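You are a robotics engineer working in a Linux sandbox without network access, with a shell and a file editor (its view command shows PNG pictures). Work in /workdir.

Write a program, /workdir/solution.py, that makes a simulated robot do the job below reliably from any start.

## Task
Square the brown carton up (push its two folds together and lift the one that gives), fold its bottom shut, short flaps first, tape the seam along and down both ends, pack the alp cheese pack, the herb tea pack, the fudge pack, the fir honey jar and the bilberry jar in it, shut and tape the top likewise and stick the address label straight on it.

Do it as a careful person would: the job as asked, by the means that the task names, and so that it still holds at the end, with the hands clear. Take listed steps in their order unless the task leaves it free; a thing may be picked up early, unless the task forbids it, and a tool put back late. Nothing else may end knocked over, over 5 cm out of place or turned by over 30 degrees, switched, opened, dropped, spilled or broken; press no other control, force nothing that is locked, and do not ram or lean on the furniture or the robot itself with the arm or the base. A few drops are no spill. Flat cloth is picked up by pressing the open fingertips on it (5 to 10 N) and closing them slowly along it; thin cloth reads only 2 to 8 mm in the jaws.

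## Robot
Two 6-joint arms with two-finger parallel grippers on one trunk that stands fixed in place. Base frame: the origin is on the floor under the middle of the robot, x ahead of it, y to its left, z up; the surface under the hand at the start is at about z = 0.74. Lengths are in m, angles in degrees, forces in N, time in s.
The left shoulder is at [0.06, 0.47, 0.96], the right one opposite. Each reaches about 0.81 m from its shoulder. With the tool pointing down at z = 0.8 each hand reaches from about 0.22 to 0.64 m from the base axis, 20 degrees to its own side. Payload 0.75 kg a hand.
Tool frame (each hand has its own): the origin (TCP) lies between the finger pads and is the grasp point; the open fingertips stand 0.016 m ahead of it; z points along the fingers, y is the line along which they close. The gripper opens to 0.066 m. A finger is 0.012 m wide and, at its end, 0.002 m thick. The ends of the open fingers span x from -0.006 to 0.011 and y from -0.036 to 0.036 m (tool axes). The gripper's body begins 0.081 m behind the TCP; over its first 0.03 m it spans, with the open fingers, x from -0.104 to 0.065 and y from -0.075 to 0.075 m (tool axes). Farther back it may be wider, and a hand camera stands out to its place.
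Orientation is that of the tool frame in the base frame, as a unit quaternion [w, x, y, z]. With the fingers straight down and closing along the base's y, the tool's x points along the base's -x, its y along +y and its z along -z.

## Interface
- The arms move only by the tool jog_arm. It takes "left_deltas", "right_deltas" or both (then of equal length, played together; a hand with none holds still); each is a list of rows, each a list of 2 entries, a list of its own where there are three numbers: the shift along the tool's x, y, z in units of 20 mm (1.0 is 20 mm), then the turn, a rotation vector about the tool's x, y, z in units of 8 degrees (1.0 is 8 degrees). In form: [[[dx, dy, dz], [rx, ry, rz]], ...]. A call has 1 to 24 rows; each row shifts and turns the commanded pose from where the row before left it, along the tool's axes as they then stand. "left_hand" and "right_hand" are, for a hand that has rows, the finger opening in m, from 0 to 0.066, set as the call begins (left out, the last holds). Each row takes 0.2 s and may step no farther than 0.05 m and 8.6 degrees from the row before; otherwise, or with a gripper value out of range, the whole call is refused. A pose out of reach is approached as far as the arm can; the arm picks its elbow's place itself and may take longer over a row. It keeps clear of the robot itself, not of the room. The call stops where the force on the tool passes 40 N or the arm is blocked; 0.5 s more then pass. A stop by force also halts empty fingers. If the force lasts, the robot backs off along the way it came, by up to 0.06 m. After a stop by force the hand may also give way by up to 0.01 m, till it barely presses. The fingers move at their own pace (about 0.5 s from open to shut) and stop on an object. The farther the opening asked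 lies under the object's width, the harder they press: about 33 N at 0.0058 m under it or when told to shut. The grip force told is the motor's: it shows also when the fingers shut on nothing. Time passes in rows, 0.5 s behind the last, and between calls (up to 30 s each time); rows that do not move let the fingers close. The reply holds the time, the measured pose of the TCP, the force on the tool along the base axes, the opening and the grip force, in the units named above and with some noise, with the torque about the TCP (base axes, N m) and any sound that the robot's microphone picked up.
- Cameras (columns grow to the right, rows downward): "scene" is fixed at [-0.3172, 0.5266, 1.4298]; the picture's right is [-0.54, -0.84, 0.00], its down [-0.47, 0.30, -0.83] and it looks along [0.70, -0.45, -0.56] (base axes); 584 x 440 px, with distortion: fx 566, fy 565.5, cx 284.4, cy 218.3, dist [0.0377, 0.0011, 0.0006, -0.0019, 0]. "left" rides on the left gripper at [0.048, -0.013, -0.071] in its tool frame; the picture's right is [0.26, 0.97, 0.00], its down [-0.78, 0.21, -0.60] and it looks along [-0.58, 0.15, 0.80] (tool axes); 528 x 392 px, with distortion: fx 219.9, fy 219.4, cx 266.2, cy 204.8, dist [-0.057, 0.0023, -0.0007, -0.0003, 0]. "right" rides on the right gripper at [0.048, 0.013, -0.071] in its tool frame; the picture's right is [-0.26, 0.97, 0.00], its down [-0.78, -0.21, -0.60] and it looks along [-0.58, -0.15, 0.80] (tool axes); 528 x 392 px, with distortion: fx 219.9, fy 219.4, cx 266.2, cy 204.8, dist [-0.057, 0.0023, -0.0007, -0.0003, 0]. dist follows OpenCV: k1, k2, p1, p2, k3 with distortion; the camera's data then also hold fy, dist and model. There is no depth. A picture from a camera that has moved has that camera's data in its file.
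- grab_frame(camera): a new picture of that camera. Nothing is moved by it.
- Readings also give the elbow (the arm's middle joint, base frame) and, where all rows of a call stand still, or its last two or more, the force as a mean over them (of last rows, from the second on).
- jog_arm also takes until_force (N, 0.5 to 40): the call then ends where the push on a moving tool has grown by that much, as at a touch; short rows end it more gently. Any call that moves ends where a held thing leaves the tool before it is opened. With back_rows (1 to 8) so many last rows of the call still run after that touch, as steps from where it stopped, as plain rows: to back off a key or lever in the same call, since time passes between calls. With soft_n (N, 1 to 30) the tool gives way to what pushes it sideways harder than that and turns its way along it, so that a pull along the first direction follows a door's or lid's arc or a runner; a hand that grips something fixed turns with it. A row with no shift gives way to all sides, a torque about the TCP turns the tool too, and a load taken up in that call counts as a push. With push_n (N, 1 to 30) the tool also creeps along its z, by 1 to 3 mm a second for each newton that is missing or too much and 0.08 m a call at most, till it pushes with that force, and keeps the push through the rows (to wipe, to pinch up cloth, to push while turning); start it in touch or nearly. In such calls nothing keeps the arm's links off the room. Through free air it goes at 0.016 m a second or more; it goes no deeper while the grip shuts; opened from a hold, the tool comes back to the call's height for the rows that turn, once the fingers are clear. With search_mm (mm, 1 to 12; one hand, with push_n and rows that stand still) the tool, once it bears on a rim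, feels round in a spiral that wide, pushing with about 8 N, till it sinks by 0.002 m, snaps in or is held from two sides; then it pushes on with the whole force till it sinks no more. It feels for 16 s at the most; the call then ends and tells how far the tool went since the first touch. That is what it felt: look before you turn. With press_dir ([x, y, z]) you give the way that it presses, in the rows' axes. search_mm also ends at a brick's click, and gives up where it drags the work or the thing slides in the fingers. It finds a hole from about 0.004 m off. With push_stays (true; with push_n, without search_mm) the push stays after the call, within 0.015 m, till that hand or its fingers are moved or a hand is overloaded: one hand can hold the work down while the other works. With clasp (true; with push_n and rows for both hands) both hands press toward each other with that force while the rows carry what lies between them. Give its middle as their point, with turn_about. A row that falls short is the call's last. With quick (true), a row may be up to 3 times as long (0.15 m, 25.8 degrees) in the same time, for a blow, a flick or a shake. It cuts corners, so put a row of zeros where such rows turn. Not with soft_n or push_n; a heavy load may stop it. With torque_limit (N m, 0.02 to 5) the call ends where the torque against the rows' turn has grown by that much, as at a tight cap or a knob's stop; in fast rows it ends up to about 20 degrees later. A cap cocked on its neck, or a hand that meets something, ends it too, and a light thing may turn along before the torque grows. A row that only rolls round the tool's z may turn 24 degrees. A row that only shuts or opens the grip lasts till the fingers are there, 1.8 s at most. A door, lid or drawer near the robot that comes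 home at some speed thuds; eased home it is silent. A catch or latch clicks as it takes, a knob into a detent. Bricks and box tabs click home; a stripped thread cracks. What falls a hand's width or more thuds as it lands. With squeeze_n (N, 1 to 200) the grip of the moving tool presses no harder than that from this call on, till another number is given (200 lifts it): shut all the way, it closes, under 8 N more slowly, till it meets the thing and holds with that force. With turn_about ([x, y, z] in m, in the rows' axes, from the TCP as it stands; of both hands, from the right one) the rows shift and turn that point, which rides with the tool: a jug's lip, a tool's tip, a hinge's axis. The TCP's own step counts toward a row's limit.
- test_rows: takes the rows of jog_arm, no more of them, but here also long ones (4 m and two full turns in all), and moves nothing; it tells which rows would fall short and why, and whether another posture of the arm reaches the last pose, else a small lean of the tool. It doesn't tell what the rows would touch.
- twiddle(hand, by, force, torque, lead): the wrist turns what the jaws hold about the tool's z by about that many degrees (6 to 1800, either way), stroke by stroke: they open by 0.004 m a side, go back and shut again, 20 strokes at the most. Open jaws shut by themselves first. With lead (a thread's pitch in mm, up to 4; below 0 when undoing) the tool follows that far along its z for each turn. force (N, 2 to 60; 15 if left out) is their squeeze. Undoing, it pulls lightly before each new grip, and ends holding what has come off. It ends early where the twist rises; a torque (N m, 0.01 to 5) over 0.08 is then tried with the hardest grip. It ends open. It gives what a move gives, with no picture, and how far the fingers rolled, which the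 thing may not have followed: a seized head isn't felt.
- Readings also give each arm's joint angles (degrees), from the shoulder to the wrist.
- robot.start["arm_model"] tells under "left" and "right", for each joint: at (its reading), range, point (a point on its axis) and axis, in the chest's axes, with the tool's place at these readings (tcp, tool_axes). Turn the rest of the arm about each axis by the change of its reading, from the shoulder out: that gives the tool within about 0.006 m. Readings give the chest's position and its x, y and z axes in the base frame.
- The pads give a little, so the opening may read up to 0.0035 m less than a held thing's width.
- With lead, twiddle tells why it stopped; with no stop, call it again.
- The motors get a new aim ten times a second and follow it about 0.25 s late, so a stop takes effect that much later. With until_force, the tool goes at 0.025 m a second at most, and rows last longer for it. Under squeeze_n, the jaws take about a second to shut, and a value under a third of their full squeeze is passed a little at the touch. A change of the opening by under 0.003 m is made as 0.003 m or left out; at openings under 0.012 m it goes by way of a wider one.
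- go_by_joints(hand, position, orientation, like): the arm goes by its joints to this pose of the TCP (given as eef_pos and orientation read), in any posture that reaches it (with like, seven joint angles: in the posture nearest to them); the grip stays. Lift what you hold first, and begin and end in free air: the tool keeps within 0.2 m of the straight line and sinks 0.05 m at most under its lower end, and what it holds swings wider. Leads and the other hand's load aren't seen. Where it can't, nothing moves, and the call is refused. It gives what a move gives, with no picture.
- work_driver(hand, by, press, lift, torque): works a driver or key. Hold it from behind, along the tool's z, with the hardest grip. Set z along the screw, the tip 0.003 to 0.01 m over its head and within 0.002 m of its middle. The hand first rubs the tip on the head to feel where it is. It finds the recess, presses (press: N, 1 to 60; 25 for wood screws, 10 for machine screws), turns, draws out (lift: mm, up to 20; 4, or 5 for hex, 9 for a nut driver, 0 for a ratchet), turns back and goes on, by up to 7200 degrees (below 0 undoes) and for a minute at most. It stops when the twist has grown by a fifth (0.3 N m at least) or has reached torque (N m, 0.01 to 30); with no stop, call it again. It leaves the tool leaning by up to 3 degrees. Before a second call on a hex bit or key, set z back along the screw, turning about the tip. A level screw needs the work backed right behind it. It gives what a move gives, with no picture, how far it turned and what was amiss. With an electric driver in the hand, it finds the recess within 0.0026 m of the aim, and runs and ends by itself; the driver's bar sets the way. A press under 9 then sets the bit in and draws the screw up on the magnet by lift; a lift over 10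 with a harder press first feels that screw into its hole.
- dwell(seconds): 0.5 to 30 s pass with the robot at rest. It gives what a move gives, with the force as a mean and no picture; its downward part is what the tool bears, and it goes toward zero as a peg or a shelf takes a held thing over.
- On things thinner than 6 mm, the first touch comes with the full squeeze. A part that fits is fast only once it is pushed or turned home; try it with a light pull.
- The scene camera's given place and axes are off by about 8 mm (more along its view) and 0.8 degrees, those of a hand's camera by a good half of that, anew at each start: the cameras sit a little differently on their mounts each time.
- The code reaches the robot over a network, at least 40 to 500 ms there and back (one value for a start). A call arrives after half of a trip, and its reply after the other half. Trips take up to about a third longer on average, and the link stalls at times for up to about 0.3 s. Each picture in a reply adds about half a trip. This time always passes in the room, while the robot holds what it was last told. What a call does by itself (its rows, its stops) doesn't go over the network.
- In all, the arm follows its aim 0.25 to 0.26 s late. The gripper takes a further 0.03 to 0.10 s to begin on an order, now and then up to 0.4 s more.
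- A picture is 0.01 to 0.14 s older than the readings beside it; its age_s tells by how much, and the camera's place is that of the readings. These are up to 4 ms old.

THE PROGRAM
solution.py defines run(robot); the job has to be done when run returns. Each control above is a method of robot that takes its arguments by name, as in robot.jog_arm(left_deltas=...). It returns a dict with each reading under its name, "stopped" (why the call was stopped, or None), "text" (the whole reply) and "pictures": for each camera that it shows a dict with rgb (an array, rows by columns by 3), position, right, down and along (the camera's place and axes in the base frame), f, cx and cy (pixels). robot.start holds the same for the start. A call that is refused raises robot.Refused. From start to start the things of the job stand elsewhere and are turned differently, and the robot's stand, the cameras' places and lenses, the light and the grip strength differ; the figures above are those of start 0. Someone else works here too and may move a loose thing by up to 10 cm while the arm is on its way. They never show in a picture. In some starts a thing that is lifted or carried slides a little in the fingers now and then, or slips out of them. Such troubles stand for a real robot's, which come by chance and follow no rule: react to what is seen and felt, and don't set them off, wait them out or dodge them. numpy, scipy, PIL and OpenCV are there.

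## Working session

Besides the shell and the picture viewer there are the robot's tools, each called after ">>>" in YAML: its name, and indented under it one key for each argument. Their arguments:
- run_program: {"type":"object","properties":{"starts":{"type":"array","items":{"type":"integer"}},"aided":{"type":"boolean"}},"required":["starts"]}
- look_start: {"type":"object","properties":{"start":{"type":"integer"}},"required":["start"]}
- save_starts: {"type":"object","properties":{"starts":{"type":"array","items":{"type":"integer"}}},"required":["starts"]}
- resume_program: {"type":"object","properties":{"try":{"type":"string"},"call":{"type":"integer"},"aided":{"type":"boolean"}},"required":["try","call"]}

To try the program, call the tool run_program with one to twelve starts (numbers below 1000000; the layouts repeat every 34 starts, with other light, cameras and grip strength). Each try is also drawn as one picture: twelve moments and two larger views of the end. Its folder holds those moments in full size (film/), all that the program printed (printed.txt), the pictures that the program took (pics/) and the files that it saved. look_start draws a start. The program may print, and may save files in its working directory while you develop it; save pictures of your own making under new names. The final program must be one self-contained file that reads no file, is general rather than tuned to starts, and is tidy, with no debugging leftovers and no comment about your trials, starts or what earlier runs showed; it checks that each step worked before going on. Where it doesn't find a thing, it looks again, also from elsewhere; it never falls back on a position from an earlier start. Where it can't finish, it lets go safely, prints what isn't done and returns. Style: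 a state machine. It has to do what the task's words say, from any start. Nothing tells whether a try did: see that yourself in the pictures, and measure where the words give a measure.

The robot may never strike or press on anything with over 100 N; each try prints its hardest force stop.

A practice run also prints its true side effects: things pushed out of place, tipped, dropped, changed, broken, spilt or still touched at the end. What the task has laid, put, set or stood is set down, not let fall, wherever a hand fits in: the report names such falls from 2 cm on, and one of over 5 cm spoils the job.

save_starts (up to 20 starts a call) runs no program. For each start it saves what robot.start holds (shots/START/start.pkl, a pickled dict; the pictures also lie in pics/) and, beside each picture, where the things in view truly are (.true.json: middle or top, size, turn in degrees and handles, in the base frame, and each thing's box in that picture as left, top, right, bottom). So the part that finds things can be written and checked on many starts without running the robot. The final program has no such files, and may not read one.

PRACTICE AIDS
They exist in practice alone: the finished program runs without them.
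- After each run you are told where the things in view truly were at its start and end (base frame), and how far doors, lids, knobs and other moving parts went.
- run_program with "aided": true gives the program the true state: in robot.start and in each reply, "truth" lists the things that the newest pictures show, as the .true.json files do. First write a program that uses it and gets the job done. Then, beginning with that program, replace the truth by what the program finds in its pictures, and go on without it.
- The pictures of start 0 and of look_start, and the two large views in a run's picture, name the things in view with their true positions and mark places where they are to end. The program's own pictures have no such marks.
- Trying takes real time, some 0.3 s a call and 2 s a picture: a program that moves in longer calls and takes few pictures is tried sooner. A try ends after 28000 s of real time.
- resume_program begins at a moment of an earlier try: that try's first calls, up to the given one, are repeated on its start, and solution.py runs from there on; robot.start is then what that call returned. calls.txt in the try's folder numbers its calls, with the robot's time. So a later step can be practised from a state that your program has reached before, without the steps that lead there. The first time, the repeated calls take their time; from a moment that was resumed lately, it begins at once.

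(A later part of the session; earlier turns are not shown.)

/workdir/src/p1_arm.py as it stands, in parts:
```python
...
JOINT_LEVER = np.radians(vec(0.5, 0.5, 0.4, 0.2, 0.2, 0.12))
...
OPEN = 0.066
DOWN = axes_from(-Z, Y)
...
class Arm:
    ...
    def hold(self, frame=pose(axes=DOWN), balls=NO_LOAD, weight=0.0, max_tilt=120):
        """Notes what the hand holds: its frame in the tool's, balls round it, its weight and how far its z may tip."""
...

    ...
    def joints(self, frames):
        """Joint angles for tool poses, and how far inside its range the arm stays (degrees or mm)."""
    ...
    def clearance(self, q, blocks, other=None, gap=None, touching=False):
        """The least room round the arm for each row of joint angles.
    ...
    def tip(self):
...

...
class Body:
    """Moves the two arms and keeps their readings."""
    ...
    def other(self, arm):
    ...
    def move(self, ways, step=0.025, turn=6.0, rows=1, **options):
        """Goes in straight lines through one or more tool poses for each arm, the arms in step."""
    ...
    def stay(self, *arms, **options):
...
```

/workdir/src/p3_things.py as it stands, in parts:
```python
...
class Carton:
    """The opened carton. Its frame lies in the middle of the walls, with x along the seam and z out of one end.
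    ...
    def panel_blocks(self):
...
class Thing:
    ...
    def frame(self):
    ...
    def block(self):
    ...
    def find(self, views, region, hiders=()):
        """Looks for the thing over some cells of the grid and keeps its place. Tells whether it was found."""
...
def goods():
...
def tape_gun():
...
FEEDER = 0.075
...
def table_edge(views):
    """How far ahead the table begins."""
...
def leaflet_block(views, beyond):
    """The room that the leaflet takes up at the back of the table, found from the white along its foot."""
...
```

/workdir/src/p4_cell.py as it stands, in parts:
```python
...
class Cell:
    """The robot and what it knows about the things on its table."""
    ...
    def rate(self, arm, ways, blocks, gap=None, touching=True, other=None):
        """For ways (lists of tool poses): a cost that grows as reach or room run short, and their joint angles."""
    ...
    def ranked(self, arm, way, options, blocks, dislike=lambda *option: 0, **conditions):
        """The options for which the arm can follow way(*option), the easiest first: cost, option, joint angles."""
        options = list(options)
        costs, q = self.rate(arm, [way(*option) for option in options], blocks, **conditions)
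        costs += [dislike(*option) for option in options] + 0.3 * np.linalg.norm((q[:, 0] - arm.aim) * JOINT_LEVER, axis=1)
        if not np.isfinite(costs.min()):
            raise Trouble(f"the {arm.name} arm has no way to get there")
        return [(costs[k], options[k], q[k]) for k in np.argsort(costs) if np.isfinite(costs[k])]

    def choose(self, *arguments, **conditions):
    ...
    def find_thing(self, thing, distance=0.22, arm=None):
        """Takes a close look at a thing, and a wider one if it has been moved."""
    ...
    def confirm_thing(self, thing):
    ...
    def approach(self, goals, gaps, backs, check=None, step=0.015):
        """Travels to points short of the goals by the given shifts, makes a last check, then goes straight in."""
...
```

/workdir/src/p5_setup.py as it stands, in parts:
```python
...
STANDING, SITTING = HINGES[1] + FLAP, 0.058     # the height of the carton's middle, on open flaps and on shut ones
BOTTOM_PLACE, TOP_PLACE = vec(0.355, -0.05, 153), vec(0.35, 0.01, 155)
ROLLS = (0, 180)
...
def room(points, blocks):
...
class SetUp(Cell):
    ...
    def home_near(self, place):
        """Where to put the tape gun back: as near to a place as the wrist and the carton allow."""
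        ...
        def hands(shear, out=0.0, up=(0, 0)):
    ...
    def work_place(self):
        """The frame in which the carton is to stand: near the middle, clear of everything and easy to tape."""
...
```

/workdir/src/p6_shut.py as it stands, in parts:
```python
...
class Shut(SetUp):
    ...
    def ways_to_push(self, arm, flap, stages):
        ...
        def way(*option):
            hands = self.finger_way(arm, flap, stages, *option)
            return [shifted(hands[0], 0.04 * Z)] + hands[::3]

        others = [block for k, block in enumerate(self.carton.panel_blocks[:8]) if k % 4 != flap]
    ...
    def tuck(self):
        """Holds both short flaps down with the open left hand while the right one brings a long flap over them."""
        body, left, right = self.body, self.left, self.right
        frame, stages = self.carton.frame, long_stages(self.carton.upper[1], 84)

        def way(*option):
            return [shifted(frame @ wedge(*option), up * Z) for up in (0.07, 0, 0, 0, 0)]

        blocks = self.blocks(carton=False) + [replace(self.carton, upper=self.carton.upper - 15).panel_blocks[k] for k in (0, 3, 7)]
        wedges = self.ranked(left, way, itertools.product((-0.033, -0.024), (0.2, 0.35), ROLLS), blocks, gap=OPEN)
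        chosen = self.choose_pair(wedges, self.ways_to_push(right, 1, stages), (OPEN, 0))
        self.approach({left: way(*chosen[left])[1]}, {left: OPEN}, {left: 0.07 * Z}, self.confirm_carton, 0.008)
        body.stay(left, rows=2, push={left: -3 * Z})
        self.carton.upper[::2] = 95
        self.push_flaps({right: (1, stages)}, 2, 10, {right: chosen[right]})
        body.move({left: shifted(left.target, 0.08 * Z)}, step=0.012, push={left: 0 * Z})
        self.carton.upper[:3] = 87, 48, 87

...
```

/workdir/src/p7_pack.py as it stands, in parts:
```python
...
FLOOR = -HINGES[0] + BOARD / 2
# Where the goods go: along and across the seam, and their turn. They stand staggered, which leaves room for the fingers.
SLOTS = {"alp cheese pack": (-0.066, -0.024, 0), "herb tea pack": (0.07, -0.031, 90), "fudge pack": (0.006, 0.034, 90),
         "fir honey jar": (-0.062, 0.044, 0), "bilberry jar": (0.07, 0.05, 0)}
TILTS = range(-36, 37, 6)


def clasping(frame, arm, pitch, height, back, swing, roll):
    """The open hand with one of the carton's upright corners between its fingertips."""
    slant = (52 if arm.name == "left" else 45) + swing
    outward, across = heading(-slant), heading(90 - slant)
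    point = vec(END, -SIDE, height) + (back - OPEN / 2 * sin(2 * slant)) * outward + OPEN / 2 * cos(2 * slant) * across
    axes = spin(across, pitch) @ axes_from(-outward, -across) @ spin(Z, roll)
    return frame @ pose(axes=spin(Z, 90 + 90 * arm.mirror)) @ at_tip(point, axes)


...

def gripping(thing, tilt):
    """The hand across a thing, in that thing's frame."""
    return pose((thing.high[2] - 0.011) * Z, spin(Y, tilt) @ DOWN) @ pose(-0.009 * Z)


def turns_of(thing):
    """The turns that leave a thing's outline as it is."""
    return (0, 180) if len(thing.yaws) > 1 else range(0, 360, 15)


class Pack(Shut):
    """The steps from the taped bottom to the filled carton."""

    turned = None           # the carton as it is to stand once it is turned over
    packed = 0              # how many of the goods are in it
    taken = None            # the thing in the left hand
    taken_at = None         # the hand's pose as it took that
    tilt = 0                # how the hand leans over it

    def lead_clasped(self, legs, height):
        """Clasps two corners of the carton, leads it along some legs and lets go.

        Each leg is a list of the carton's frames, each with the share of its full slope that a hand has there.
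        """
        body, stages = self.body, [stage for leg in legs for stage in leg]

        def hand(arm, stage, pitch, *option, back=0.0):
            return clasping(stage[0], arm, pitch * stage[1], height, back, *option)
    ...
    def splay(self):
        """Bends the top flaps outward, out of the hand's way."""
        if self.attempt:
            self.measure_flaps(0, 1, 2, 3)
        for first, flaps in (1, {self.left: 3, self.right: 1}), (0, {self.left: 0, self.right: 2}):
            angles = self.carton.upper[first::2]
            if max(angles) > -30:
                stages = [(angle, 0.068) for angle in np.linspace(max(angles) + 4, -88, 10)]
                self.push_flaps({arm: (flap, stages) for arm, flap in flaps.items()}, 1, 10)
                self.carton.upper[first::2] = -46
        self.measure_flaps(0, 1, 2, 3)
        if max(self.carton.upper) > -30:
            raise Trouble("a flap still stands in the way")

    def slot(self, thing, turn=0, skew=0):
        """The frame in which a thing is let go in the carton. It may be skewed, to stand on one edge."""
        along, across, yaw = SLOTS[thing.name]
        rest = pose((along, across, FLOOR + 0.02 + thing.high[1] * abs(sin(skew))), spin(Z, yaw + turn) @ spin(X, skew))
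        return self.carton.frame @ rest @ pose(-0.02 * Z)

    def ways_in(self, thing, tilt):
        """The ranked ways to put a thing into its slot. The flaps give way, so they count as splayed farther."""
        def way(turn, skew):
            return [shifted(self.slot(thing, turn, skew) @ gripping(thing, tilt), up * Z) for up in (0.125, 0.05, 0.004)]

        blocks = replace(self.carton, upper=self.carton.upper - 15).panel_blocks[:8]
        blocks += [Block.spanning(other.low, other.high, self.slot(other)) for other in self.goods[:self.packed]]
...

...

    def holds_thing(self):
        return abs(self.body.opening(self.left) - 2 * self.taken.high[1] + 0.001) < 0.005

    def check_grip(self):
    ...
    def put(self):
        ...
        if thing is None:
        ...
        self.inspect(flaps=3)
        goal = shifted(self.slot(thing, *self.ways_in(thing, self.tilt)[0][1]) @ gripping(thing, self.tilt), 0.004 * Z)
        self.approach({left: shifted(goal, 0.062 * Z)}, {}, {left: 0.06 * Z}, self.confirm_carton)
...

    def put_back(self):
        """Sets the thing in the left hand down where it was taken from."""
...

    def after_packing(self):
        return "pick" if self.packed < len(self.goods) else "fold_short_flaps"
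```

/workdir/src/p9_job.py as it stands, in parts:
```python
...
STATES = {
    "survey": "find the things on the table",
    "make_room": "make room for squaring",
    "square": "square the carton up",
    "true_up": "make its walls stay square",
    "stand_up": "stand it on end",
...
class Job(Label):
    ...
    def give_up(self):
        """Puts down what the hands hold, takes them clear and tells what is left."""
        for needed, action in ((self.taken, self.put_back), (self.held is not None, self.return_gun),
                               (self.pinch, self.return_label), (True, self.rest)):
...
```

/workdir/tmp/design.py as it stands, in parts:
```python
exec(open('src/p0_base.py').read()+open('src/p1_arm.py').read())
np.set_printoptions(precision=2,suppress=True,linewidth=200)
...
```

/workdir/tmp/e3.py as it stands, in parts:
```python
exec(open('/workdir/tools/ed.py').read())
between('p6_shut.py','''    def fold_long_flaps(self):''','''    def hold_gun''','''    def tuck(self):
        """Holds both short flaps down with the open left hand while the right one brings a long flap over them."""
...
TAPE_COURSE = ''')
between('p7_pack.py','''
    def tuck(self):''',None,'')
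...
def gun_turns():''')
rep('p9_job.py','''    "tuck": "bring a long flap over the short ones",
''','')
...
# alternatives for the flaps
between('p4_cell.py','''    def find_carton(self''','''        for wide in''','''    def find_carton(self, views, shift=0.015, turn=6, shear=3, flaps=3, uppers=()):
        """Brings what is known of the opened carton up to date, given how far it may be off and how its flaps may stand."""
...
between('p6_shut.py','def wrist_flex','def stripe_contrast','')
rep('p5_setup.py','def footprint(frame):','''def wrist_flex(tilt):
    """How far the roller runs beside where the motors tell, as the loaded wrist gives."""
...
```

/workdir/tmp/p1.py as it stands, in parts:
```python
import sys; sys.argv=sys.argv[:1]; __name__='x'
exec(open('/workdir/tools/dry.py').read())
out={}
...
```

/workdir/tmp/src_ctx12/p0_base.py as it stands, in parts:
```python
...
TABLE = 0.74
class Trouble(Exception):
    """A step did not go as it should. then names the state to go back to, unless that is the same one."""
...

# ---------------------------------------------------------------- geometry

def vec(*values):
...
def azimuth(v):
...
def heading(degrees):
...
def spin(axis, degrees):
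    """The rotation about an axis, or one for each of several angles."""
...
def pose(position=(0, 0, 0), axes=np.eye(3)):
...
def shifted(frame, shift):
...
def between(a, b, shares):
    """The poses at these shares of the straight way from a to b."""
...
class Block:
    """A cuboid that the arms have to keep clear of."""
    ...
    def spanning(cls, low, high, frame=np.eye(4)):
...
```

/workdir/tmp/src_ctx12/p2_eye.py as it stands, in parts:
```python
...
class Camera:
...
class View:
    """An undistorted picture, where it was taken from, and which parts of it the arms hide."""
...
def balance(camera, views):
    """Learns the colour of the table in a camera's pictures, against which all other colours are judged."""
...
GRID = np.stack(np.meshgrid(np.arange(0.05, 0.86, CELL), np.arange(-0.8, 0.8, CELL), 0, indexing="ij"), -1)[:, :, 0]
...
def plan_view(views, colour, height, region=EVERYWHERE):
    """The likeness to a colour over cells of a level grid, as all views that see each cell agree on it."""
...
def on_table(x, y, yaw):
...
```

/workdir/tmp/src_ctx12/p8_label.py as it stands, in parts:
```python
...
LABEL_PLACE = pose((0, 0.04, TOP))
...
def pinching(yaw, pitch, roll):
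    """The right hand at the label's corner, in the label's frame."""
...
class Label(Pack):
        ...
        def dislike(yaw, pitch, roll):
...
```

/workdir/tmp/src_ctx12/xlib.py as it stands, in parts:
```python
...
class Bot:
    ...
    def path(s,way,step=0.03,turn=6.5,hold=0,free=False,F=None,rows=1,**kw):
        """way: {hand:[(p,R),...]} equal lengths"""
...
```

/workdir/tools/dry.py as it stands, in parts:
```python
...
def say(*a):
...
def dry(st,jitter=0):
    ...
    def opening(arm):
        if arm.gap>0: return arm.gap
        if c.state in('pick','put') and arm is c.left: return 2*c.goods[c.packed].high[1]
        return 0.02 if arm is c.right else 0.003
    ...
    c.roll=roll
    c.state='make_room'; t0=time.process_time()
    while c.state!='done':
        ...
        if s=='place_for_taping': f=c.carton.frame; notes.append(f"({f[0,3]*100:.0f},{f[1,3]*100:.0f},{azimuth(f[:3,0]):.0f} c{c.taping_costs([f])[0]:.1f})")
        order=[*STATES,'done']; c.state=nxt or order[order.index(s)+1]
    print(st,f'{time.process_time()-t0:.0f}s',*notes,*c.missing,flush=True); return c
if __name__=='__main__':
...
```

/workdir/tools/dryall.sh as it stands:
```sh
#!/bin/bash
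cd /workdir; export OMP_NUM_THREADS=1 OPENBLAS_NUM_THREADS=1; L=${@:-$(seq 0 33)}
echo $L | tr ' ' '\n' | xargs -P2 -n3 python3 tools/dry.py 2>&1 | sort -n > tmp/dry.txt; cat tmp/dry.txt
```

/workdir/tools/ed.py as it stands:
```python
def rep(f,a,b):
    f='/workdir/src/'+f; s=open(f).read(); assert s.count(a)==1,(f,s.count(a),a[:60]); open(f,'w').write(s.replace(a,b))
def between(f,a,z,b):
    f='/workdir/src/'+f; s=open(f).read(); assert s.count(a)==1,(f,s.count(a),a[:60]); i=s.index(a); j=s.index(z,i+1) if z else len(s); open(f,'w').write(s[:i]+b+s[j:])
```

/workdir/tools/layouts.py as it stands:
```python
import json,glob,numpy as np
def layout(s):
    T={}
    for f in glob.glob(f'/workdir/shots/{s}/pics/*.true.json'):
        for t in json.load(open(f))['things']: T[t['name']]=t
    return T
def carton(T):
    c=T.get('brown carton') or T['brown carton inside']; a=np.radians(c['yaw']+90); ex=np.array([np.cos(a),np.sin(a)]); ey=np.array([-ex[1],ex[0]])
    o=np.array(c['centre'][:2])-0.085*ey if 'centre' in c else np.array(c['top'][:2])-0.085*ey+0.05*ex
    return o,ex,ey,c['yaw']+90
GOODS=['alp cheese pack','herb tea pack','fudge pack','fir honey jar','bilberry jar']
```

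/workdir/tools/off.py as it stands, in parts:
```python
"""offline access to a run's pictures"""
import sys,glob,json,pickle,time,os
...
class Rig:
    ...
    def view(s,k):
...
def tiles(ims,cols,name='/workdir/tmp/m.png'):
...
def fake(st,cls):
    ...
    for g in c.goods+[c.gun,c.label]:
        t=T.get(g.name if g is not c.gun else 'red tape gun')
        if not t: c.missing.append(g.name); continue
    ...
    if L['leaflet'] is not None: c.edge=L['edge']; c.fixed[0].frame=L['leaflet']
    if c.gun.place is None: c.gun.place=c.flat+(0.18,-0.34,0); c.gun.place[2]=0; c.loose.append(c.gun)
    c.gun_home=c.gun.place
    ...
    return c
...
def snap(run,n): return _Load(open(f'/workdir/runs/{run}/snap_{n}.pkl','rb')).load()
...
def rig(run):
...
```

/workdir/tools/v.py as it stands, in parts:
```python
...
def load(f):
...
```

```bash
cd /workdir; cat > tmp/e4.py <<'EOF'
exec(open('/workdir/tools/ed.py').read())
between('p7_pack.py','TILTS = ','def clasping','''TILTS = range(-36, 37, 6)
EASY_TILT = -12             # a tilt of the hand that suits every slot
SPLAYED = -46               # where the top flaps rest once they are bent outward
PACKING = Carton(on_table(*TOP_PLACE) @ pose(SITTING * Z), upper=np.full(4, float(SPLAYED)))


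''')
between('p7_pack.py','def gripping(','def turns_of','''def gripping(thing, turn, tilt, lean=0):
    """The hand across a thing, in that thing's frame. It tilts along the thing and leans across it."""
    return pose((thing.high[2] - 0.011) * Z, spin(Z, turn) @ spin(Y, tilt) @ spin(X, lean) @ DOWN) @ pose(-0.009 * Z)


def taking(thing, place, *grip):
    """The hand over a thing at a place on the table, and round it."""
    return [shifted(on_table(*place) @ gripping(thing, *grip), up * Z) for up in (0.06, 0)]


''')
between('p7_pack.py','''    taken_at = None''','''    def lead_clasped''','''    slant = 0, 0            # how the hand tilts and leans over it

''')
rep('p7_pack.py','''self.carton.upper[first::2] = -46''','''self.carton.upper[first::2] = SPLAYED''')
between('p7_pack.py','''    def ways_in(self''','''    def holds_thing''','''    def ways_in(self, thing, *slant):
        """The ranked ways to put a thing into its slot. The flaps give way, so they count as splayed farther."""
        def way(turn, skew):
            return [shifted(self.slot(thing, turn, skew) @ gripping(thing, 0, *slant), up * Z) for up in (0.125, 0.05, 0.004)]

        blocks = replace(self.carton, upper=self.carton.upper - 15).panel_blocks[:8]
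        blocks += [Block.spanning(other.low, other.high, self.slot(other)) for other in self.goods[:self.packed]]
        return self.ranked(self.left, way, itertools.product(turns_of(thing), (0, -6, 6, -12, 12)), blocks,
                           lambda _, skew: abs(skew) / 30, gap=2 * thing.high[1] + 0.008, touching=self.taken is thing)

    def taking_cost(self, thing, place):
        """How hard it will be to take a thing from a place, once the open carton stands ready."""
        blocks = self.blocks(thing, carton=False) + [Block(block.frame, block.half + 0.008) for block in PACKING.blocks]
        return self.rate(self.left, [taking(thing, place, turn, EASY_TILT) for turn in turns_of(thing)], blocks,
                         gap=OPEN, touching=False)[0].min()

    def take(self, thing, slants, dislike):
        """Takes up a thing with the left hand, at the easiest of some slants."""
        body, left = self.body, self.left
        carton = replace(self.carton, upper=self.carton.upper - 15).blocks if self.carton else []
        grip = self.choose(left, lambda *grip: taking(thing, thing.place, *grip),
                           [(turn, *slant) for turn in turns_of(thing) for slant in slants], self.blocks(thing, carton=False) + carton,
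                           lambda _, *slant: dislike(*slant), gap=OPEN, touching=False)
        say(thing.name, grip)
        above, goal = taking(thing, thing.place, *grip)
        self.approach({left: goal}, {left: OPEN}, {left: 0.06 * Z}, lambda: self.confirm_thing(thing), 0.012)
        body.grip(left, 0, squeeze_n=thing.squeeze)
        body.stay(left, rows=3)
        self.slant = grip[1:]
        self.hold_thing(thing)
        self.check_grip()
        body.move({left: shifted(above, 0.02 * Z)}, step=0.012)

    def put_aside(self):
        """Sets the thing in the left hand down on the table, at the nearest free place from which it is easy to take."""
        body, left, thing = self.body, self.left, self.taken
        blocks = self.blocks()
        points = [vec(x, y, TABLE + 0.005) for x in np.arange(max(self.edge + 0.07, 0.28), 0.56, 0.025)
                  for y in np.arange(0.22, 0.53, 0.025)]
        clear = {tuple(point[:2]): room(point, blocks) for point in points}
        points = sorted(clear, key=lambda point: np.linalg.norm(point - left.tip[:2]) + 8 * max(0.11 - clear[point], 0))
        places = [(*point, yaw) for point in points[:40] if clear[point] > 0.06 for yaw in range(0, 360, 30)]
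        place = self.choose(left, lambda *place: taking(thing, place, 0, *self.slant), places, blocks,
                            lambda *place: 4 * self.taking_cost(thing, place) + points.index(place[:2]) / 60,
                            gap=OPEN, touching=True)
        above, goal = taking(thing, place, 0, *self.slant)
        say('aside', thing.name, np.round(place, 2), self.taking_cost(thing, place))
        self.approach({left: shifted(goal, 0.003 * Z)}, {}, {left: 0.06 * Z}, self.check_grip, 0.008)
        self.check_grip()
        body.grip(left, OPEN, squeeze_n=200)
        thing.place = vec(*place)
        self.loose.append(thing)
        self.hold_thing(None)
        body.move({left: above})

    def shift_thing(self, thing):
        self.take(thing, list(itertools.product(range(-42, 43, 6), (0, -8, 8, -16, 16))),
                  lambda tilt, lean: abs(tilt) / 60 + abs(lean) / 20)
        self.put_aside()

    def gather(self):
        """While the table is still flat, moves the goods that would be hard to take once the open carton stands there."""
        if self.taken:
            self.put_aside()
        for thing in self.goods:
            if self.taking_cost(thing, thing.place) > 0.8 and self.attempt < 3:
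                self.find_thing(thing, arm=self.left)
                self.shift_thing(thing)

    def pick(self):
        """Takes up the next of the goods at a tilt that also suits its slot. Failing that, it is moved to a better place."""
        thing = self.goods[self.packed]
        if self.taken:
            return
        self.find_thing(thing, arm=self.left)
        costs = {}
        for tilt in TILTS:
            with suppress(Trouble):
                costs[tilt, 0] = self.ways_in(thing, tilt)[0][0]
        try:
            self.take(thing, costs, lambda tilt, _: costs[tilt, 0] + abs(tilt) / 100)
        except NoWay:
            self.shift_thing(thing)
            raise

    def hold_thing(self, thing):
        """Notes that the left hand holds a thing, or nothing any more."""
        self.taken = thing
        if thing is None:
            return self.left.hold()
        held, reach = np.linalg.inv(gripping(thing, 0, *self.slant)), thing.high[0] - thing.high[1]
        self.left.hold(held, vec(*[(x, 0, thing.high[2] / 2, 0.031) for x in (-reach, 0, reach)]), 1.5, 40)
        self.loose.remove(thing)

''')
rep('p7_pack.py','''self.ways_in(thing, self.tilt)[0][1]) @ gripping(thing, self.tilt), 0.004 * Z)''','''self.ways_in(thing, *self.slant)[0][1]) @ gripping(thing, 0, *self.slant), 0.004 * Z)''')
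between('p7_pack.py','''    def put_back(self):''','''    def after_packing''','')
rep('p9_job.py','self.put_back','self.put_aside')
rep('p9_job.py','''    "make_room":''','''    "gather": "bring the goods within easy reach",
    "make_room":''')
rep('p0_base.py','''# ---------------------------------------------------------------- geometry''','''class NoWay(Trouble):
    """None of the ways that were thought of is within reach and clear."""


# ---------------------------------------------------------------- geometry''')
rep('p4_cell.py','''        costs, q = self.rate(arm, [way(*option) for option in options], blocks, **conditions)
        costs += [dislike(*option) for option in options] + 0.3 * np.linalg.norm((q[:, 0] - arm.aim) * JOINT_LEVER, axis=1)
        if not np.isfinite(costs.min()):
            raise Trouble(f"the {arm.name} arm has no way to get there")
        return [(costs[k], options[k], q[k]) for k in np.argsort(costs) if np.isfinite(costs[k])]
''','''        rated = zip(*self.rate(arm, [way(*option) for option in options], blocks, **conditions), options) if options else []
        ways = [(cost + dislike(*option) + 0.3 * np.linalg.norm((q[0] - arm.aim) * JOINT_LEVER), option, q)
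                for cost, q, option in rated if np.isfinite(cost)]
        ways = sorted((entry for entry in ways if np.isfinite(entry[0])), key=lambda entry: entry[0])
        if not ways:
            raise NoWay(f"the {arm.name} arm has no way to get there")
        return ways
''')
rep('p5_setup.py','vec(0.35, 0.01, 155)','vec(0.365, 0.005, 155)')
s=open('/workdir/tools/dry.py').read()
s=s.replace("c.state='make_room'","c.state='gather'").replace("if c.state in('pick','put') and arm is c.left: return 2*c.goods[c.packed].high[1]","if c.taken and arm is c.left: return 2*c.taken.high[1]")
s=s.replace("    c.state='gather'","    _pa=c.put_aside; c.put_aside=lambda:(notes.append('aside:'+c.taken.name[:4]),_pa())[1]\n    c.state='gather'")
s=s.replace("        order=[*STATES","        if s==os.environ.get('U'): break\n        order=[*STATES").replace("*c.missing,","")
open('/workdir/tools/dry.py','w').write(s)
EOF
python3 tmp/e4.py; U=gather bash tools/dryall.sh | paste - - | column -t -s$'\t' | cut -c1-200
```

```text
bash: column: command not found
```

```bash
cd /workdir; cut -c1-200 tmp/dry.txt | tr '\n' ';'
```

```text
0 1s aside:alp  FAIL gather0/0: the left arm has no way to get there ['shift_thing', '<lambda>', 'put_aside'];1 0s;2 1s aside:bilb FAIL gather0/0: the left arm has no way to get there ['shift_thing', '<lambda>', 'put_aside'];3 1s aside:alp  FAIL gather0/0: the left arm has no way to get there ['shift_thing', '<lambda>', 'put_aside'];4 0s;5 2s aside:bilb FAIL gather0/0: the left arm has no way to get there ['shift_thing', '<lambda>', 'put_aside'];6 1s aside:alp  FAIL gather0/0: the left arm has no way to get there ['shift_thing', '<lambda>', 'put_aside'];7 0s;8 1s aside:fudg FAIL gather0/0: the left arm has no way to get there ['shift_thing', '<lambda>',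 'put_aside'];9 1s aside:herb FAIL gather0/0: the left arm has no way to get there ['shift_thing', '<lambda>', 'put_aside'];10 1s aside:alp  FAIL gather0/0: the left arm has no way to get there ['shift_thing', '<lambda>', 'put_aside'];11 1s aside:herb FAIL gather0/0: the left arm has no way to get there ['shift_thing', '<lambda>', 'put_aside'];12 1s aside:herb FAIL gather0/0: the left arm has no way to get there ['shift_thing', '<lambda>', 'put_aside'];13 1s aside:herb FAIL gather0/0: the left arm has no way to get there ['shift_thing', '<lambda>', 'put_aside'];14 0s;15 0s;16 1s aside:herb FAIL gather0/0: the left arm has no way to get there ['shift_thing', '<lambda>', 'put_aside'];17 1s aside:fudg FAIL gather0/0: the left arm has no way to get there ['shift_thing', '<lambda>', 'put_aside'];18 0s;19 0s aside:bilb FAIL gather0/0: the left arm has no way to get there ['shift_thing', '<lambda>', 'put_aside'];20 0s;21 0s;22 0s;23 1s aside:alp  FAIL gather0/0: the left arm has no way to get there ['shift_thing', '<lambda>', 'put_aside'];24 0s;25 1s aside:herb FAIL gather0/0: the left arm has no way to get there ['shift_thing', '<lambda>', 'put_aside'];26 0s;27 1s aside:alp  FAIL gather0/0: the left arm has no way to get there ['shift_thing', '<lambda>', 'put_aside'];28 0s;29 1s aside:alp  FAIL gather0/0: the left arm has no way to get there ['shift_thing', '<lambda>', 'put_aside'];30 1s aside:alp  FAIL gather0/0: the left arm has no way to get there ['shift_thing', '<lambda>', 'put_aside'];31 1s aside:herb FAIL gather0/0: the left arm has no way to get there ['shift_thing', '<lambda>', 'put_aside'];32 0s;33 0s;
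```

```bash
cd /workdir; cat > tmp/e5.py <<'EOF'
exec(open('/workdir/tools/ed.py').read())
rep('p7_pack.py','''        return self.rate(self.left, [taking(thing, place, turn, EASY_TILT) for turn in turns_of(thing)], blocks,
                         gap=OPEN, touching=False)[0].min()''','''        ways = [taking(thing, place, turn, tilt) for turn in turns_of(thing) for tilt in thing.tilts]
        return self.rate(self.left, ways, blocks, gap=OPEN, touching=self.taken is thing)[0].min()''')
rep('p7_pack.py','''EASY_TILT = -12             # a tilt of the hand that suits every slot
''','')
rep('p7_pack.py','for tilt in thing.tilts]','for tilt in SLOTS[thing.name][3]]')
between('p7_pack.py','# Where the goods go','TILTS = ','''# Where the goods go: along and across the seam, their turn, and tilts of the hand that are easy there.
# They stand staggered, which leaves room for the fingers.
SLOTS = {"alp cheese pack": (-0.066, -0.024, 0, (-30, -18, 18, 30)), "herb tea pack": (0.07, -0.031, 90, (-24, -12, 0, 12)),
         "fudge pack": (0.006, 0.034, 90, (-18, -6, 6)), "fir honey jar": (-0.062, 0.044, 0, (-30, -18, 18)),
         "bilberry jar": (0.07, 0.05, 0, (-30, -12, 12))}
''')
rep('p7_pack.py','along, across, yaw = SLOTS[thing.name]','along, across, yaw, _ = SLOTS[thing.name]')
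EOF
python3 tmp/e5.py; python3 - <<'EOF'
exec(open('/workdir/tools/off.py').read())
for st in range(34):
    c=fake(st,Job); k=[c.taking_cost(t,t.place) for t in c.goods]
    if max(k)>0.2: print(st,*[f'{t.name[:4]}({t.place[0]*100:.0f},{t.place[1]*100:.0f}) {x:.1f}' for t,x in zip(c.goods,k) if x>0.2],end='; ')
EOF
```

```text
0 alp (30,24) 0.7; 3 alp (33,17) inf fudg(65,15) inf; 8 fudg(33,19) inf fir (23,19) 2.9; 9 herb(40,20) 2.8; 10 alp (34,20) 0.6; 11 herb(32,20) inf; 15 alp (35,28) 0.8; 16 fudg(62,19) inf; 17 fudg(63,33) 2.4; 24 fudg(41,40) 0.2; 25 alp (29,40) 0.2 herb(34,49) 0.3; 27 alp (24,16) inf herb(35,18) inf; 29 herb(45,20) 0.4; 30 alp (24,23) inf herb(36,23) 1.4; 31 herb(45,19) 1.2 fudg(65,14) inf; 
```

```bash
cd /workdir; sed -i 's/self.taking_cost(thing, thing.place) > 0.8 and/self.taking_cost(thing, thing.place) > 1.3 and/' src/p7_pack.py; J=1 bash tools/dryall.sh 3 8 9 11 16 17 27 30 31 19 14 20 | cut -c1-220
```

```text
3 8s aside:alp  aside:fudg FAIL fold_long_flaps0/0: the left arm has no way to get there ['tuck', 'ranked']
8 15s aside:fudg aside:fir  FAIL fold_long_flaps0/0: the left arm has no way to get there ['tuck', 'ranked']
9 7s aside:herb fold_short_flaps0 m-4 FAIL fold_long_flaps0/0: the left arm has no way to get there ['tuck', 'ranked']
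11 6s aside:herb FAIL fold_long_flaps0/0: the left arm has no way to get there ['tuck', 'ranked']
14 5s FAIL fold_long_flaps0/0: the left arm has no way to get there ['tuck', 'ranked']
16 6s aside:fudg fold_short_flaps0 m-4 FAIL fold_long_flaps0/0: the left arm has no way to get there ['tuck', 'ranked']
17 6s aside:fudg fold_short_flaps0 m-0 FAIL fold_long_flaps0/0: the left arm has no way to get there ['tuck', 'ranked']
19 4s FAIL fold_short_flaps0/0: the right arm can't follow its way ['push_flaps', 'move']
20 9s FAIL fold_short_flaps0/0: the right arm can't follow its way ['push_flaps', 'move']
27 8s aside:alp  aside:herb FAIL fold_long_flaps0/0: the left arm has no way to get there ['tuck', 'ranked']
30 8s aside:alp  aside:herb fold_short_flaps0 m-4 FAIL fold_long_flaps0/0: the left arm has no way to get there ['tuck', 'ranked']
31 0s FAIL gather0/0: the left arm has no way to get there ['shift_thing', 'take', 'choose']
```

```bash
cd /workdir; python3 - <<'EOF'
exec(open('/workdir/tools/off.py').read())
import layouts as LY
for st in (3,16,17,31,19):
    c=fake(st,Job); L=pickle.load(open('/workdir/tmp/lay.pkl','rb'))[st]; T={**L['T'],**LY.layout(st)}
    print(st,{k:v for k,v in T.get('leaflet',{}).items() if k in('centre','size','yaw','tilt')},c.fixed[0].frame[:3,3]-c.fixed[0].frame[:3,:3]@vec(0.1,0,0.105),L['leaflet'] is not None,round(c.edge,3),T['fudge pack']['centre'])
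ims=[cv2.imread(f) for st in (31,3) for f in glob.glob(f'/workdir/shots/{st}/pics/*scene.png')]
tiles(ims,2)
EOF
```

```text
Traceback (most recent call last):
  File "<stdin>", line 2, in <module>
ModuleNotFoundError: No module named 'layouts'
```

View /workdir/tmp/m.png

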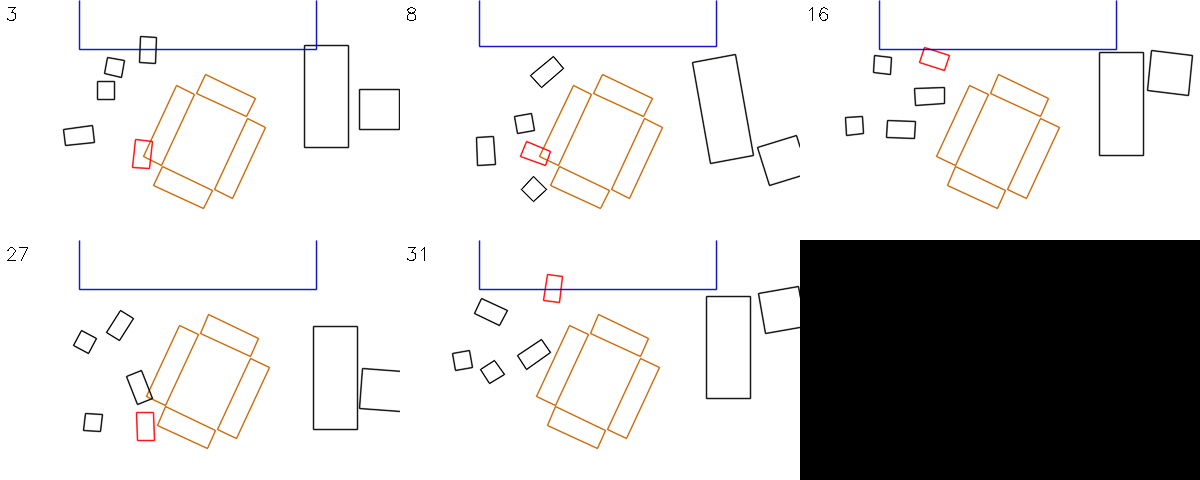

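```bash
cd /workdir; python3 - <<'EOF'
exec(open('/workdir/tools/off.py').read())
sys.path.insert(0,'/workdir/tools'); import layouts as LY
for st in (3,16,17,31,19):
    c=fake(st,Job); L=pickle.load(open('/workdir/tmp/lay.pkl','rb'))[st]; T={**L['T'],**LY.layout(st)}
    print(st,{k:v for k,v in T.get('leaflet',{}).items() if k in('centre','size','yaw','tilt')},c.fixed[0].frame[:3,3]-c.fixed[0].frame[:3,:3]@vec(0.1,0,0.105),L['leaflet'] is not None,round(c.edge,3),T['fudge pack']['centre'])
j=snap('070_start3',40); r=rig('070_start3'); V=[r.view(k) for k in range(23)]; b=leaflet_block(V,0.5); print(b.frame[:3,3]-b.frame[:3,:3]@vec(0.1,0,0.105),table_edge(V))
ims=[cv2.imread(f) for st in (31,3) for f in glob.glob(f'/workdir/shots/{st}/pics/*scene.png')]
tiles(ims,2)
EOF
```

```text
3 {} [0.65 0.   0.74] False 0.24 [0.648, 0.151, 0.756]
16 {} [0.65 0.   0.74] False 0.24 [0.621, 0.192, 0.756]
17 {} [0.65 0.   0.74] False 0.24 [0.626, 0.328, 0.756]
31 {} [0.65 0.   0.74] False 0.24 [0.653, 0.135, 0.756]
19 {} [0.75 0.   0.74] True 0.33 [0.616, 0.505, 0.756]
[0.76 0.   0.74] 0.2749999999999999
```

View /workdir/tmp/m.png

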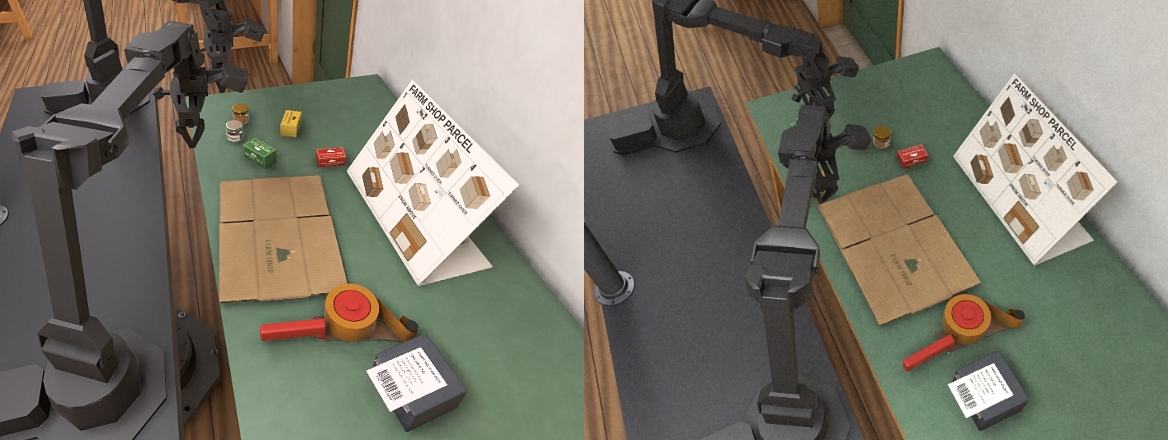

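```bash
cd /workdir; cat > tmp/l2.py <<'EOF'
exec(open('/workdir/tools/off.py').read())
out={}
for st in range(34):
    c=fake(st,Job); S=c.robot.start; b=Body(c.robot); cam=Camera('scene')
    v=View(cam,S['pictures']['scene'],b.arms,[OPEN,OPEN]); balance(cam,[v]); v.maps={}
    lf=leaflet_block([v],c.flat[0]+0.1); foot=(lf.frame[:3,3]-lf.frame[:3,:3]@vec(0.1,0,0.105))[0]
    table=plan_view([v],'table',TABLE)[:,np.abs(GRID[0,:,1]+0.1)<0.3]>0.5; edge=np.percentile(GRID[np.argmax(table[:,table.any(0)],0),0,0],25)
    g=tape_gun(); ok=g.find([v],(GRID[...,1]<c.flat[1]-0.15)&(GRID[...,0]>0.2))
    out[st]=dict(leaflet=lf.frame,edge=edge,gun=g.place if ok else None)
    print(st,f'{foot:.2f} {edge:.2f}',(g.place*(100,100,1)).round() if ok else None,'' if 'tape gun' in c.missing else (c.gun.place*(100,100,1)).round(),end='; ')
pickle.dump(out,open('/workdir/tmp/lay2.pkl','wb'))
EOF
python3 tmp/l2.py | sed 's/\. / /g; s/\.\]/]/g; s/  */ /g'
```

```text
0 0.62 0.25 [ 63 -40 0] [ 63 -41 1]; 1 0.71 0.22 None ; 2 0.72 0.30 None ; 3 0.75 0.27 [ 64 -44 5] ; 4 0.58 0.33 [ 62 -35 3] [ 61 -36 3]; 5 0.65 0.21 None ; 6 0.71 0.30 [ 61 -40 -7] ; 7 0.64 0.22 None [ 57 -31 1]; 8 0.69 0.22 None [ 62 -40 10]; 9 0.69 0.21 None ; 10 0.77 0.28 [ 65 -43 6] ; 11 0.66 0.24 None ; 12 0.65 0.24 [ 52 -42 -1] ; 13 0.63 0.18 [ 50 -46 -61] [ 61 -41 -9]; 14 0.68 0.21 None [ 58 -23 5]; 15 0.72 0.24 None ; 16 0.78 0.32 [ 75 -40 1] ; 17 0.71 0.27 None ; 18 0.63 0.22 [ 66 -34 -1] [ 65 -33 0]; 19 0.75 0.48 [ 71 -25 -1] [ 69 -23 -1]; 20 0.66 0.24 None [ 55 -20 7]; 21 0.66 0.22 None [ 54 -41 1]; 22 0.63 0.28 [ 56 -29 -0] ; 23 0.68 0.24 [ 58 -33 6] ; 24 0.68 0.25 None ; 25 0.70 0.22 None [ 58 -28 5]; 26 0.63 0.21 [ 60 -45 -3] [ 60 -44 -5]; 27 0.56 0.28 [ 50 -44 6] ; 28 0.64 0.20 None ; 29 0.73 0.26 None ; 30 0.65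 0.20 [ 53 -37 5] ; 31 0.68 0.28 [ 65 -45 -6] ; 32 0.72 0.25 None [ 63 -28 5]; 33 0.68 0.23 None ; 
```

```bash
cd /workdir; cat > tmp/e6.py <<'EOF'
exec(open('/workdir/tools/ed.py').read())
rep('p6_shut.py','itertools.product((-0.033, -0.024), (0.2, 0.35), ROLLS)','itertools.product((-0.033, -0.024), (-0.1, 0.05, 0.2, 0.35), ROLLS)')
rep('p6_shut.py','''            return [shifted(hands[0], 0.04 * Z)] + hands[::3]
''','''            return [shifted(hands[0], 0.04 * Z), *hands, shifted(hands[4], 0.05 * Z)]
''')
s=open('/workdir/tools/off.py').read()
s=s.replace("    if c.gun.place is None: c.gun.place=","""    M=pickle.load(open('/workdir/tmp/lay2.pkl','rb'))[st]
    if L['leaflet'] is None:
        if 'leaflet' not in T:
            foot=max(M['leaflet'][0,3]-0.12,max(g.place[0] for g in c.goods)+0.07,c.flat[0]+0.24); c.fixed=[Block.spanning((0,-0.36,-0.1),(0.2,0.36,0.31),pose((foot-0.01,0,TABLE),spin(Y,22)))]
        c.edge=M['edge']
    if c.gun.place is None and M['gun'] is not None: c.gun.place=M['gun']; c.loose.append(c.gun)
    if c.gun.place is None: c.gun.place=""")
open('/workdir/tools/off.py','w').write(s)
EOF
python3 tmp/e6.py; J=1 bash tools/dryall.sh 3 8 9 31 19 20 | cut -c1-220
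```

```text
                            ~~~^^^^^^^^^^^^^^^^^^^^^^^^^^^^^^^^^^^^
                            ~~~^^^^^^^^^^^^^^^^^^^^^^^^^^^^^^^^^^^^
             ~~~~~~~~~~~~^^
             ~~~~~~~~~~~~^^
    for st in sys.argv[1:]: dry(int(st),int(os.environ.get('J',0)))
    for st in sys.argv[1:]: dry(int(st),int(os.environ.get('J',0)))
    try: nxt=getattr(c,s)()
    try: nxt=getattr(c,s)()
  File "/workdir/tools/dry.py", line 53, in dry
  File "/workdir/tools/dry.py", line 53, in dry
  File "/workdir/tools/dry.py", line 62, in <module>
  File "/workdir/tools/dry.py", line 62, in <module>
  File "<string>", line 1164, in choose_pair
  File "<string>", line 1164, in choose_pair
  File "<string>", line 1862, in tuck
  File "<string>", line 1862, in tuck
  File "<string>", line 1881, in fold_long_flaps
  File "<string>", line 1881, in fold_long_flaps
  File "<string>", line 248, in apart
  File "<string>", line 248, in apart
Traceback (most recent call last):
Traceback (most recent call last):
ValueError: operands could not be broadcast together with shapes (5,47,1,3) (12,1,47,3) 
ValueError: operands could not be broadcast together with shapes (5,47,1,3) (12,1,47,3) 
31 4s aside:fudg FAIL stand_up0/0: the left arm has no way to get there ['carry_carton', 'choose', 'ranked']
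```

```bash
cd /workdir; sed -i 's/for up in (0.07, 0, 0, 0, 0)\]/for up in [0.07] + [0] * (len(stages) + 1)]/' src/p6_shut.py; J=1 bash tools/dryall.sh 3 8 9 19 20 16 | cut -c1-220; cat > tmp/p3.py <<'EOF'
import sys; sys.argv=sys.argv[:1]; __name__='x'
exec(open('/workdir/tools/dry.py').read())
c=dry(31,1); print(c.flat,fake(31,Job).flat,c.edge,c.work_place()[:3,3],azimuth(c.work_place()[:3,0]),c.fixed[0].frame[0,3]-0.13,c.gun.place)
EOF
python3 tmp/p3.py
```

```text
3 31s aside:alp  aside:fudg (35,-5,154 c0.0) put1 m-2 put1 m-1 (37,-0,152 c0.2)
8 38s aside:fudg aside:fir  (36,-5,160 c0.0) put1 m-1 (38,0,160 c0.0) FAIL peel_label1/5: the right arm has no way to get there ['choose', 'ranked']
9 31s aside:herb (35,-4,156 c0.0) pick1 m-1 (37,-0,152 c0.2)
16 27s aside:fudg fold_short_flaps0 m-1 (40,-6,153 c0.1) (41,-1,154 c0.0)
19 27s (40,-3,150 c0.0) put1 m-0 put1 m-5 (40,-1,153 c0.0)
20 37s fold_short_flaps0 m1 (32,1,159 c0.0) tape0 m-2 (37,1,161 c0.2)
31 5s aside:fudg FAIL stand_up0/0: the left arm has no way to get there ['carry_carton', 'choose', 'ranked']
[  0.455  -0.109 -16.   ] [ 0.435 -0.107 -8.   ] 0.28499999999999986 [ 0.37  -0.05   0.882] 155.0 0.7150520777653496 [ 0.647 -0.455 -6.251]
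```

```bash
cd /workdir; cat > tmp/p3.py <<'EOF'
import sys; sys.argv=sys.argv[:1]; __name__='x'
exec(open('/workdir/tools/dry.py').read())
_rate=Cell.rate
def rate(s,arm,ways,blocks,**k):
    s.lastrate=(arm,np.array(ways),blocks,k); return _rate(s,arm,ways,blocks,**k)
Cell.rate=rate
def why(c):
    arm,ways,blocks,k=c.lastrate; rows=[]
    for i,w in enumerate(ways):
        q,m=arm.joints(w); r=[arm.clearance(q,[b],None,k.get('gap'),k.get('touching',True)) for b in blocks]; rr=np.min(r,0)
        rows.append((min(m.min(),rr.min()*1000+4),f'opt{i} margin {m.min():.0f}@{m.argmin()} q{q[m.argmin()].round()} room {rr.min()*1000:.0f}@{rr.argmin()} blk{np.min(r,1).argmin()}/{len(blocks)} swing {np.abs(np.diff(q,axis=0)).max():.0f}'))
    for r in sorted(rows,reverse=True)[:4]: print(r[1])
for st,j in eval(os.environ['S']):
    c=dry(st,j); why(c); print('gun',c.gun.place,'label',c.label.place,'carton',c.carton.frame[:3,3])
EOF
S='[(31,1),(8,1)]' python3 tmp/p3.py
```

```text
31 4s aside:fudg FAIL stand_up0/0: the left arm has no way to get there ['carry_carton', 'choose', 'ranked']
opt1 margin -0@1 q[ 53.  32. 120. 168.  63. -85.] room 72@0 blk0/11 swing 315
opt0 margin -0@1 q[ 53.  32. 120. 168.  63.  95.] room 60@0 blk0/11 swing 236
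opt3 margin -3@1 q[  60.   32.  120. -171.   63.  -94.] room 52@0 blk0/11 swing 326
opt2 margin -3@1 q[  60.   32.  120. -171.   63.   86.] room 52@0 blk0/11 swing 73
gun [ 0.647 -0.455 -6.251] label [ 0.563 -0.563 10.   ] carton [ 0.479 -0.025  0.829]
8 38s aside:fudg aside:fir  (36,-5,160 c0.0) put1 m-1 (38,0,160 c0.0) FAIL peel_label1/5: the right arm has no way to get there ['choose', 'ranked']
opt11 margin 3@1 q[ 21.  -1. 169. -85.  45.  73.] room -25@0 blk0/14 swing 17
opt9 margin 3@2 q[ 33.   8. 169. -83.  55.  87.] room -29@0 blk0/14 swing 18
opt3 margin -7@0 q[ 40.  -6. 179. -85.  45.  79.] room -38@0 blk0/14 swing 27
opt1 margin -6@2 q[  31.    9.  178. -107.   57.   99.] room -48@0 blk0/14 swing 29
gun [ 0.606 -0.44  -4.   ] label [ 0.289 -0.568 18.   ] carton [0.378 0.003 0.798]
```

```bash
cd /workdir; cat > tmp/p4.py <<'EOF'
exec(open('/workdir/tools/off.py').read())
for st in range(34):
    c=fake(st,Job); c.flat=None; c.carton=Carton(PACKING.frame,upper=np.full(4,90.)); c.loose=[c.gun,c.label]; c.gun.place=c.home_near(c.gun.place)
    label=c.label; right=c.right; frame=label.frame@pose(FEEDER*Z)
    def way(*option):
        grip = frame @ pinching(*option)
        return [shifted(grip, -0.035 * heading(label.place[2] + option[0])), grip] + [shifted(grip, frame[:3, :3] @ (ahead, 0, up)) for ahead, up in ((0, 0.01), (0.003, 0.025), (0.01, 0.045), (0.025, 0.07), (0.04, 0.1), (0.04, 0.16))]
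    O=list(itertools.product((-65,-50,-80,-35,-20,-95),(35,45,55,65),ROLLS)); k,_=c.rate(right,[way(*o) for o in O],c.blocks(label),gap=0.03)
    lay=np.array([right.joints(c.carton.frame@LABEL_PLACE@pinching(y,p-15,r))[1] for y,p,r in O])
    tot=k+[abs(y+65)/40+(p-35)/20 for y,p,r in O]+9*(lay<5); i=np.argsort(tot)[:3]
    if tot[i[0]]>0.3: print(st,(label.place*(100,100,1)).round(),*[f'{O[j]} {k[j]:.1f}/{lay[j]:.0f}' for j in i])
EOF
python3 tmp/p4.py
```

```text
2 [ 38. -45.  31.] (-80, 35, 180) 0.0/37 (-80, 35, 0) 0.2/37 (-95, 35, 0) 0.0/7
7 [ 26. -42.  -9.] (-95, 35, 0) 0.0/7 (-95, 35, 180) 0.0/7 (-95, 45, 0) 0.0/13
8 [ 29. -57.  18.] (-95, 35, 180) 2.5/7 (-95, 45, 180) 2.6/13 (-95, 65, 180) 0.6/1
13 [ 31. -53.  13.] (-95, 35, 180) 0.0/7 (-95, 45, 180) 0.0/13 (-80, 45, 180) 0.8/25
22 [ 30. -42.  11.] (-95, 35, 0) 0.0/7 (-95, 35, 180) 0.0/7 (-95, 45, 0) 0.0/13
```

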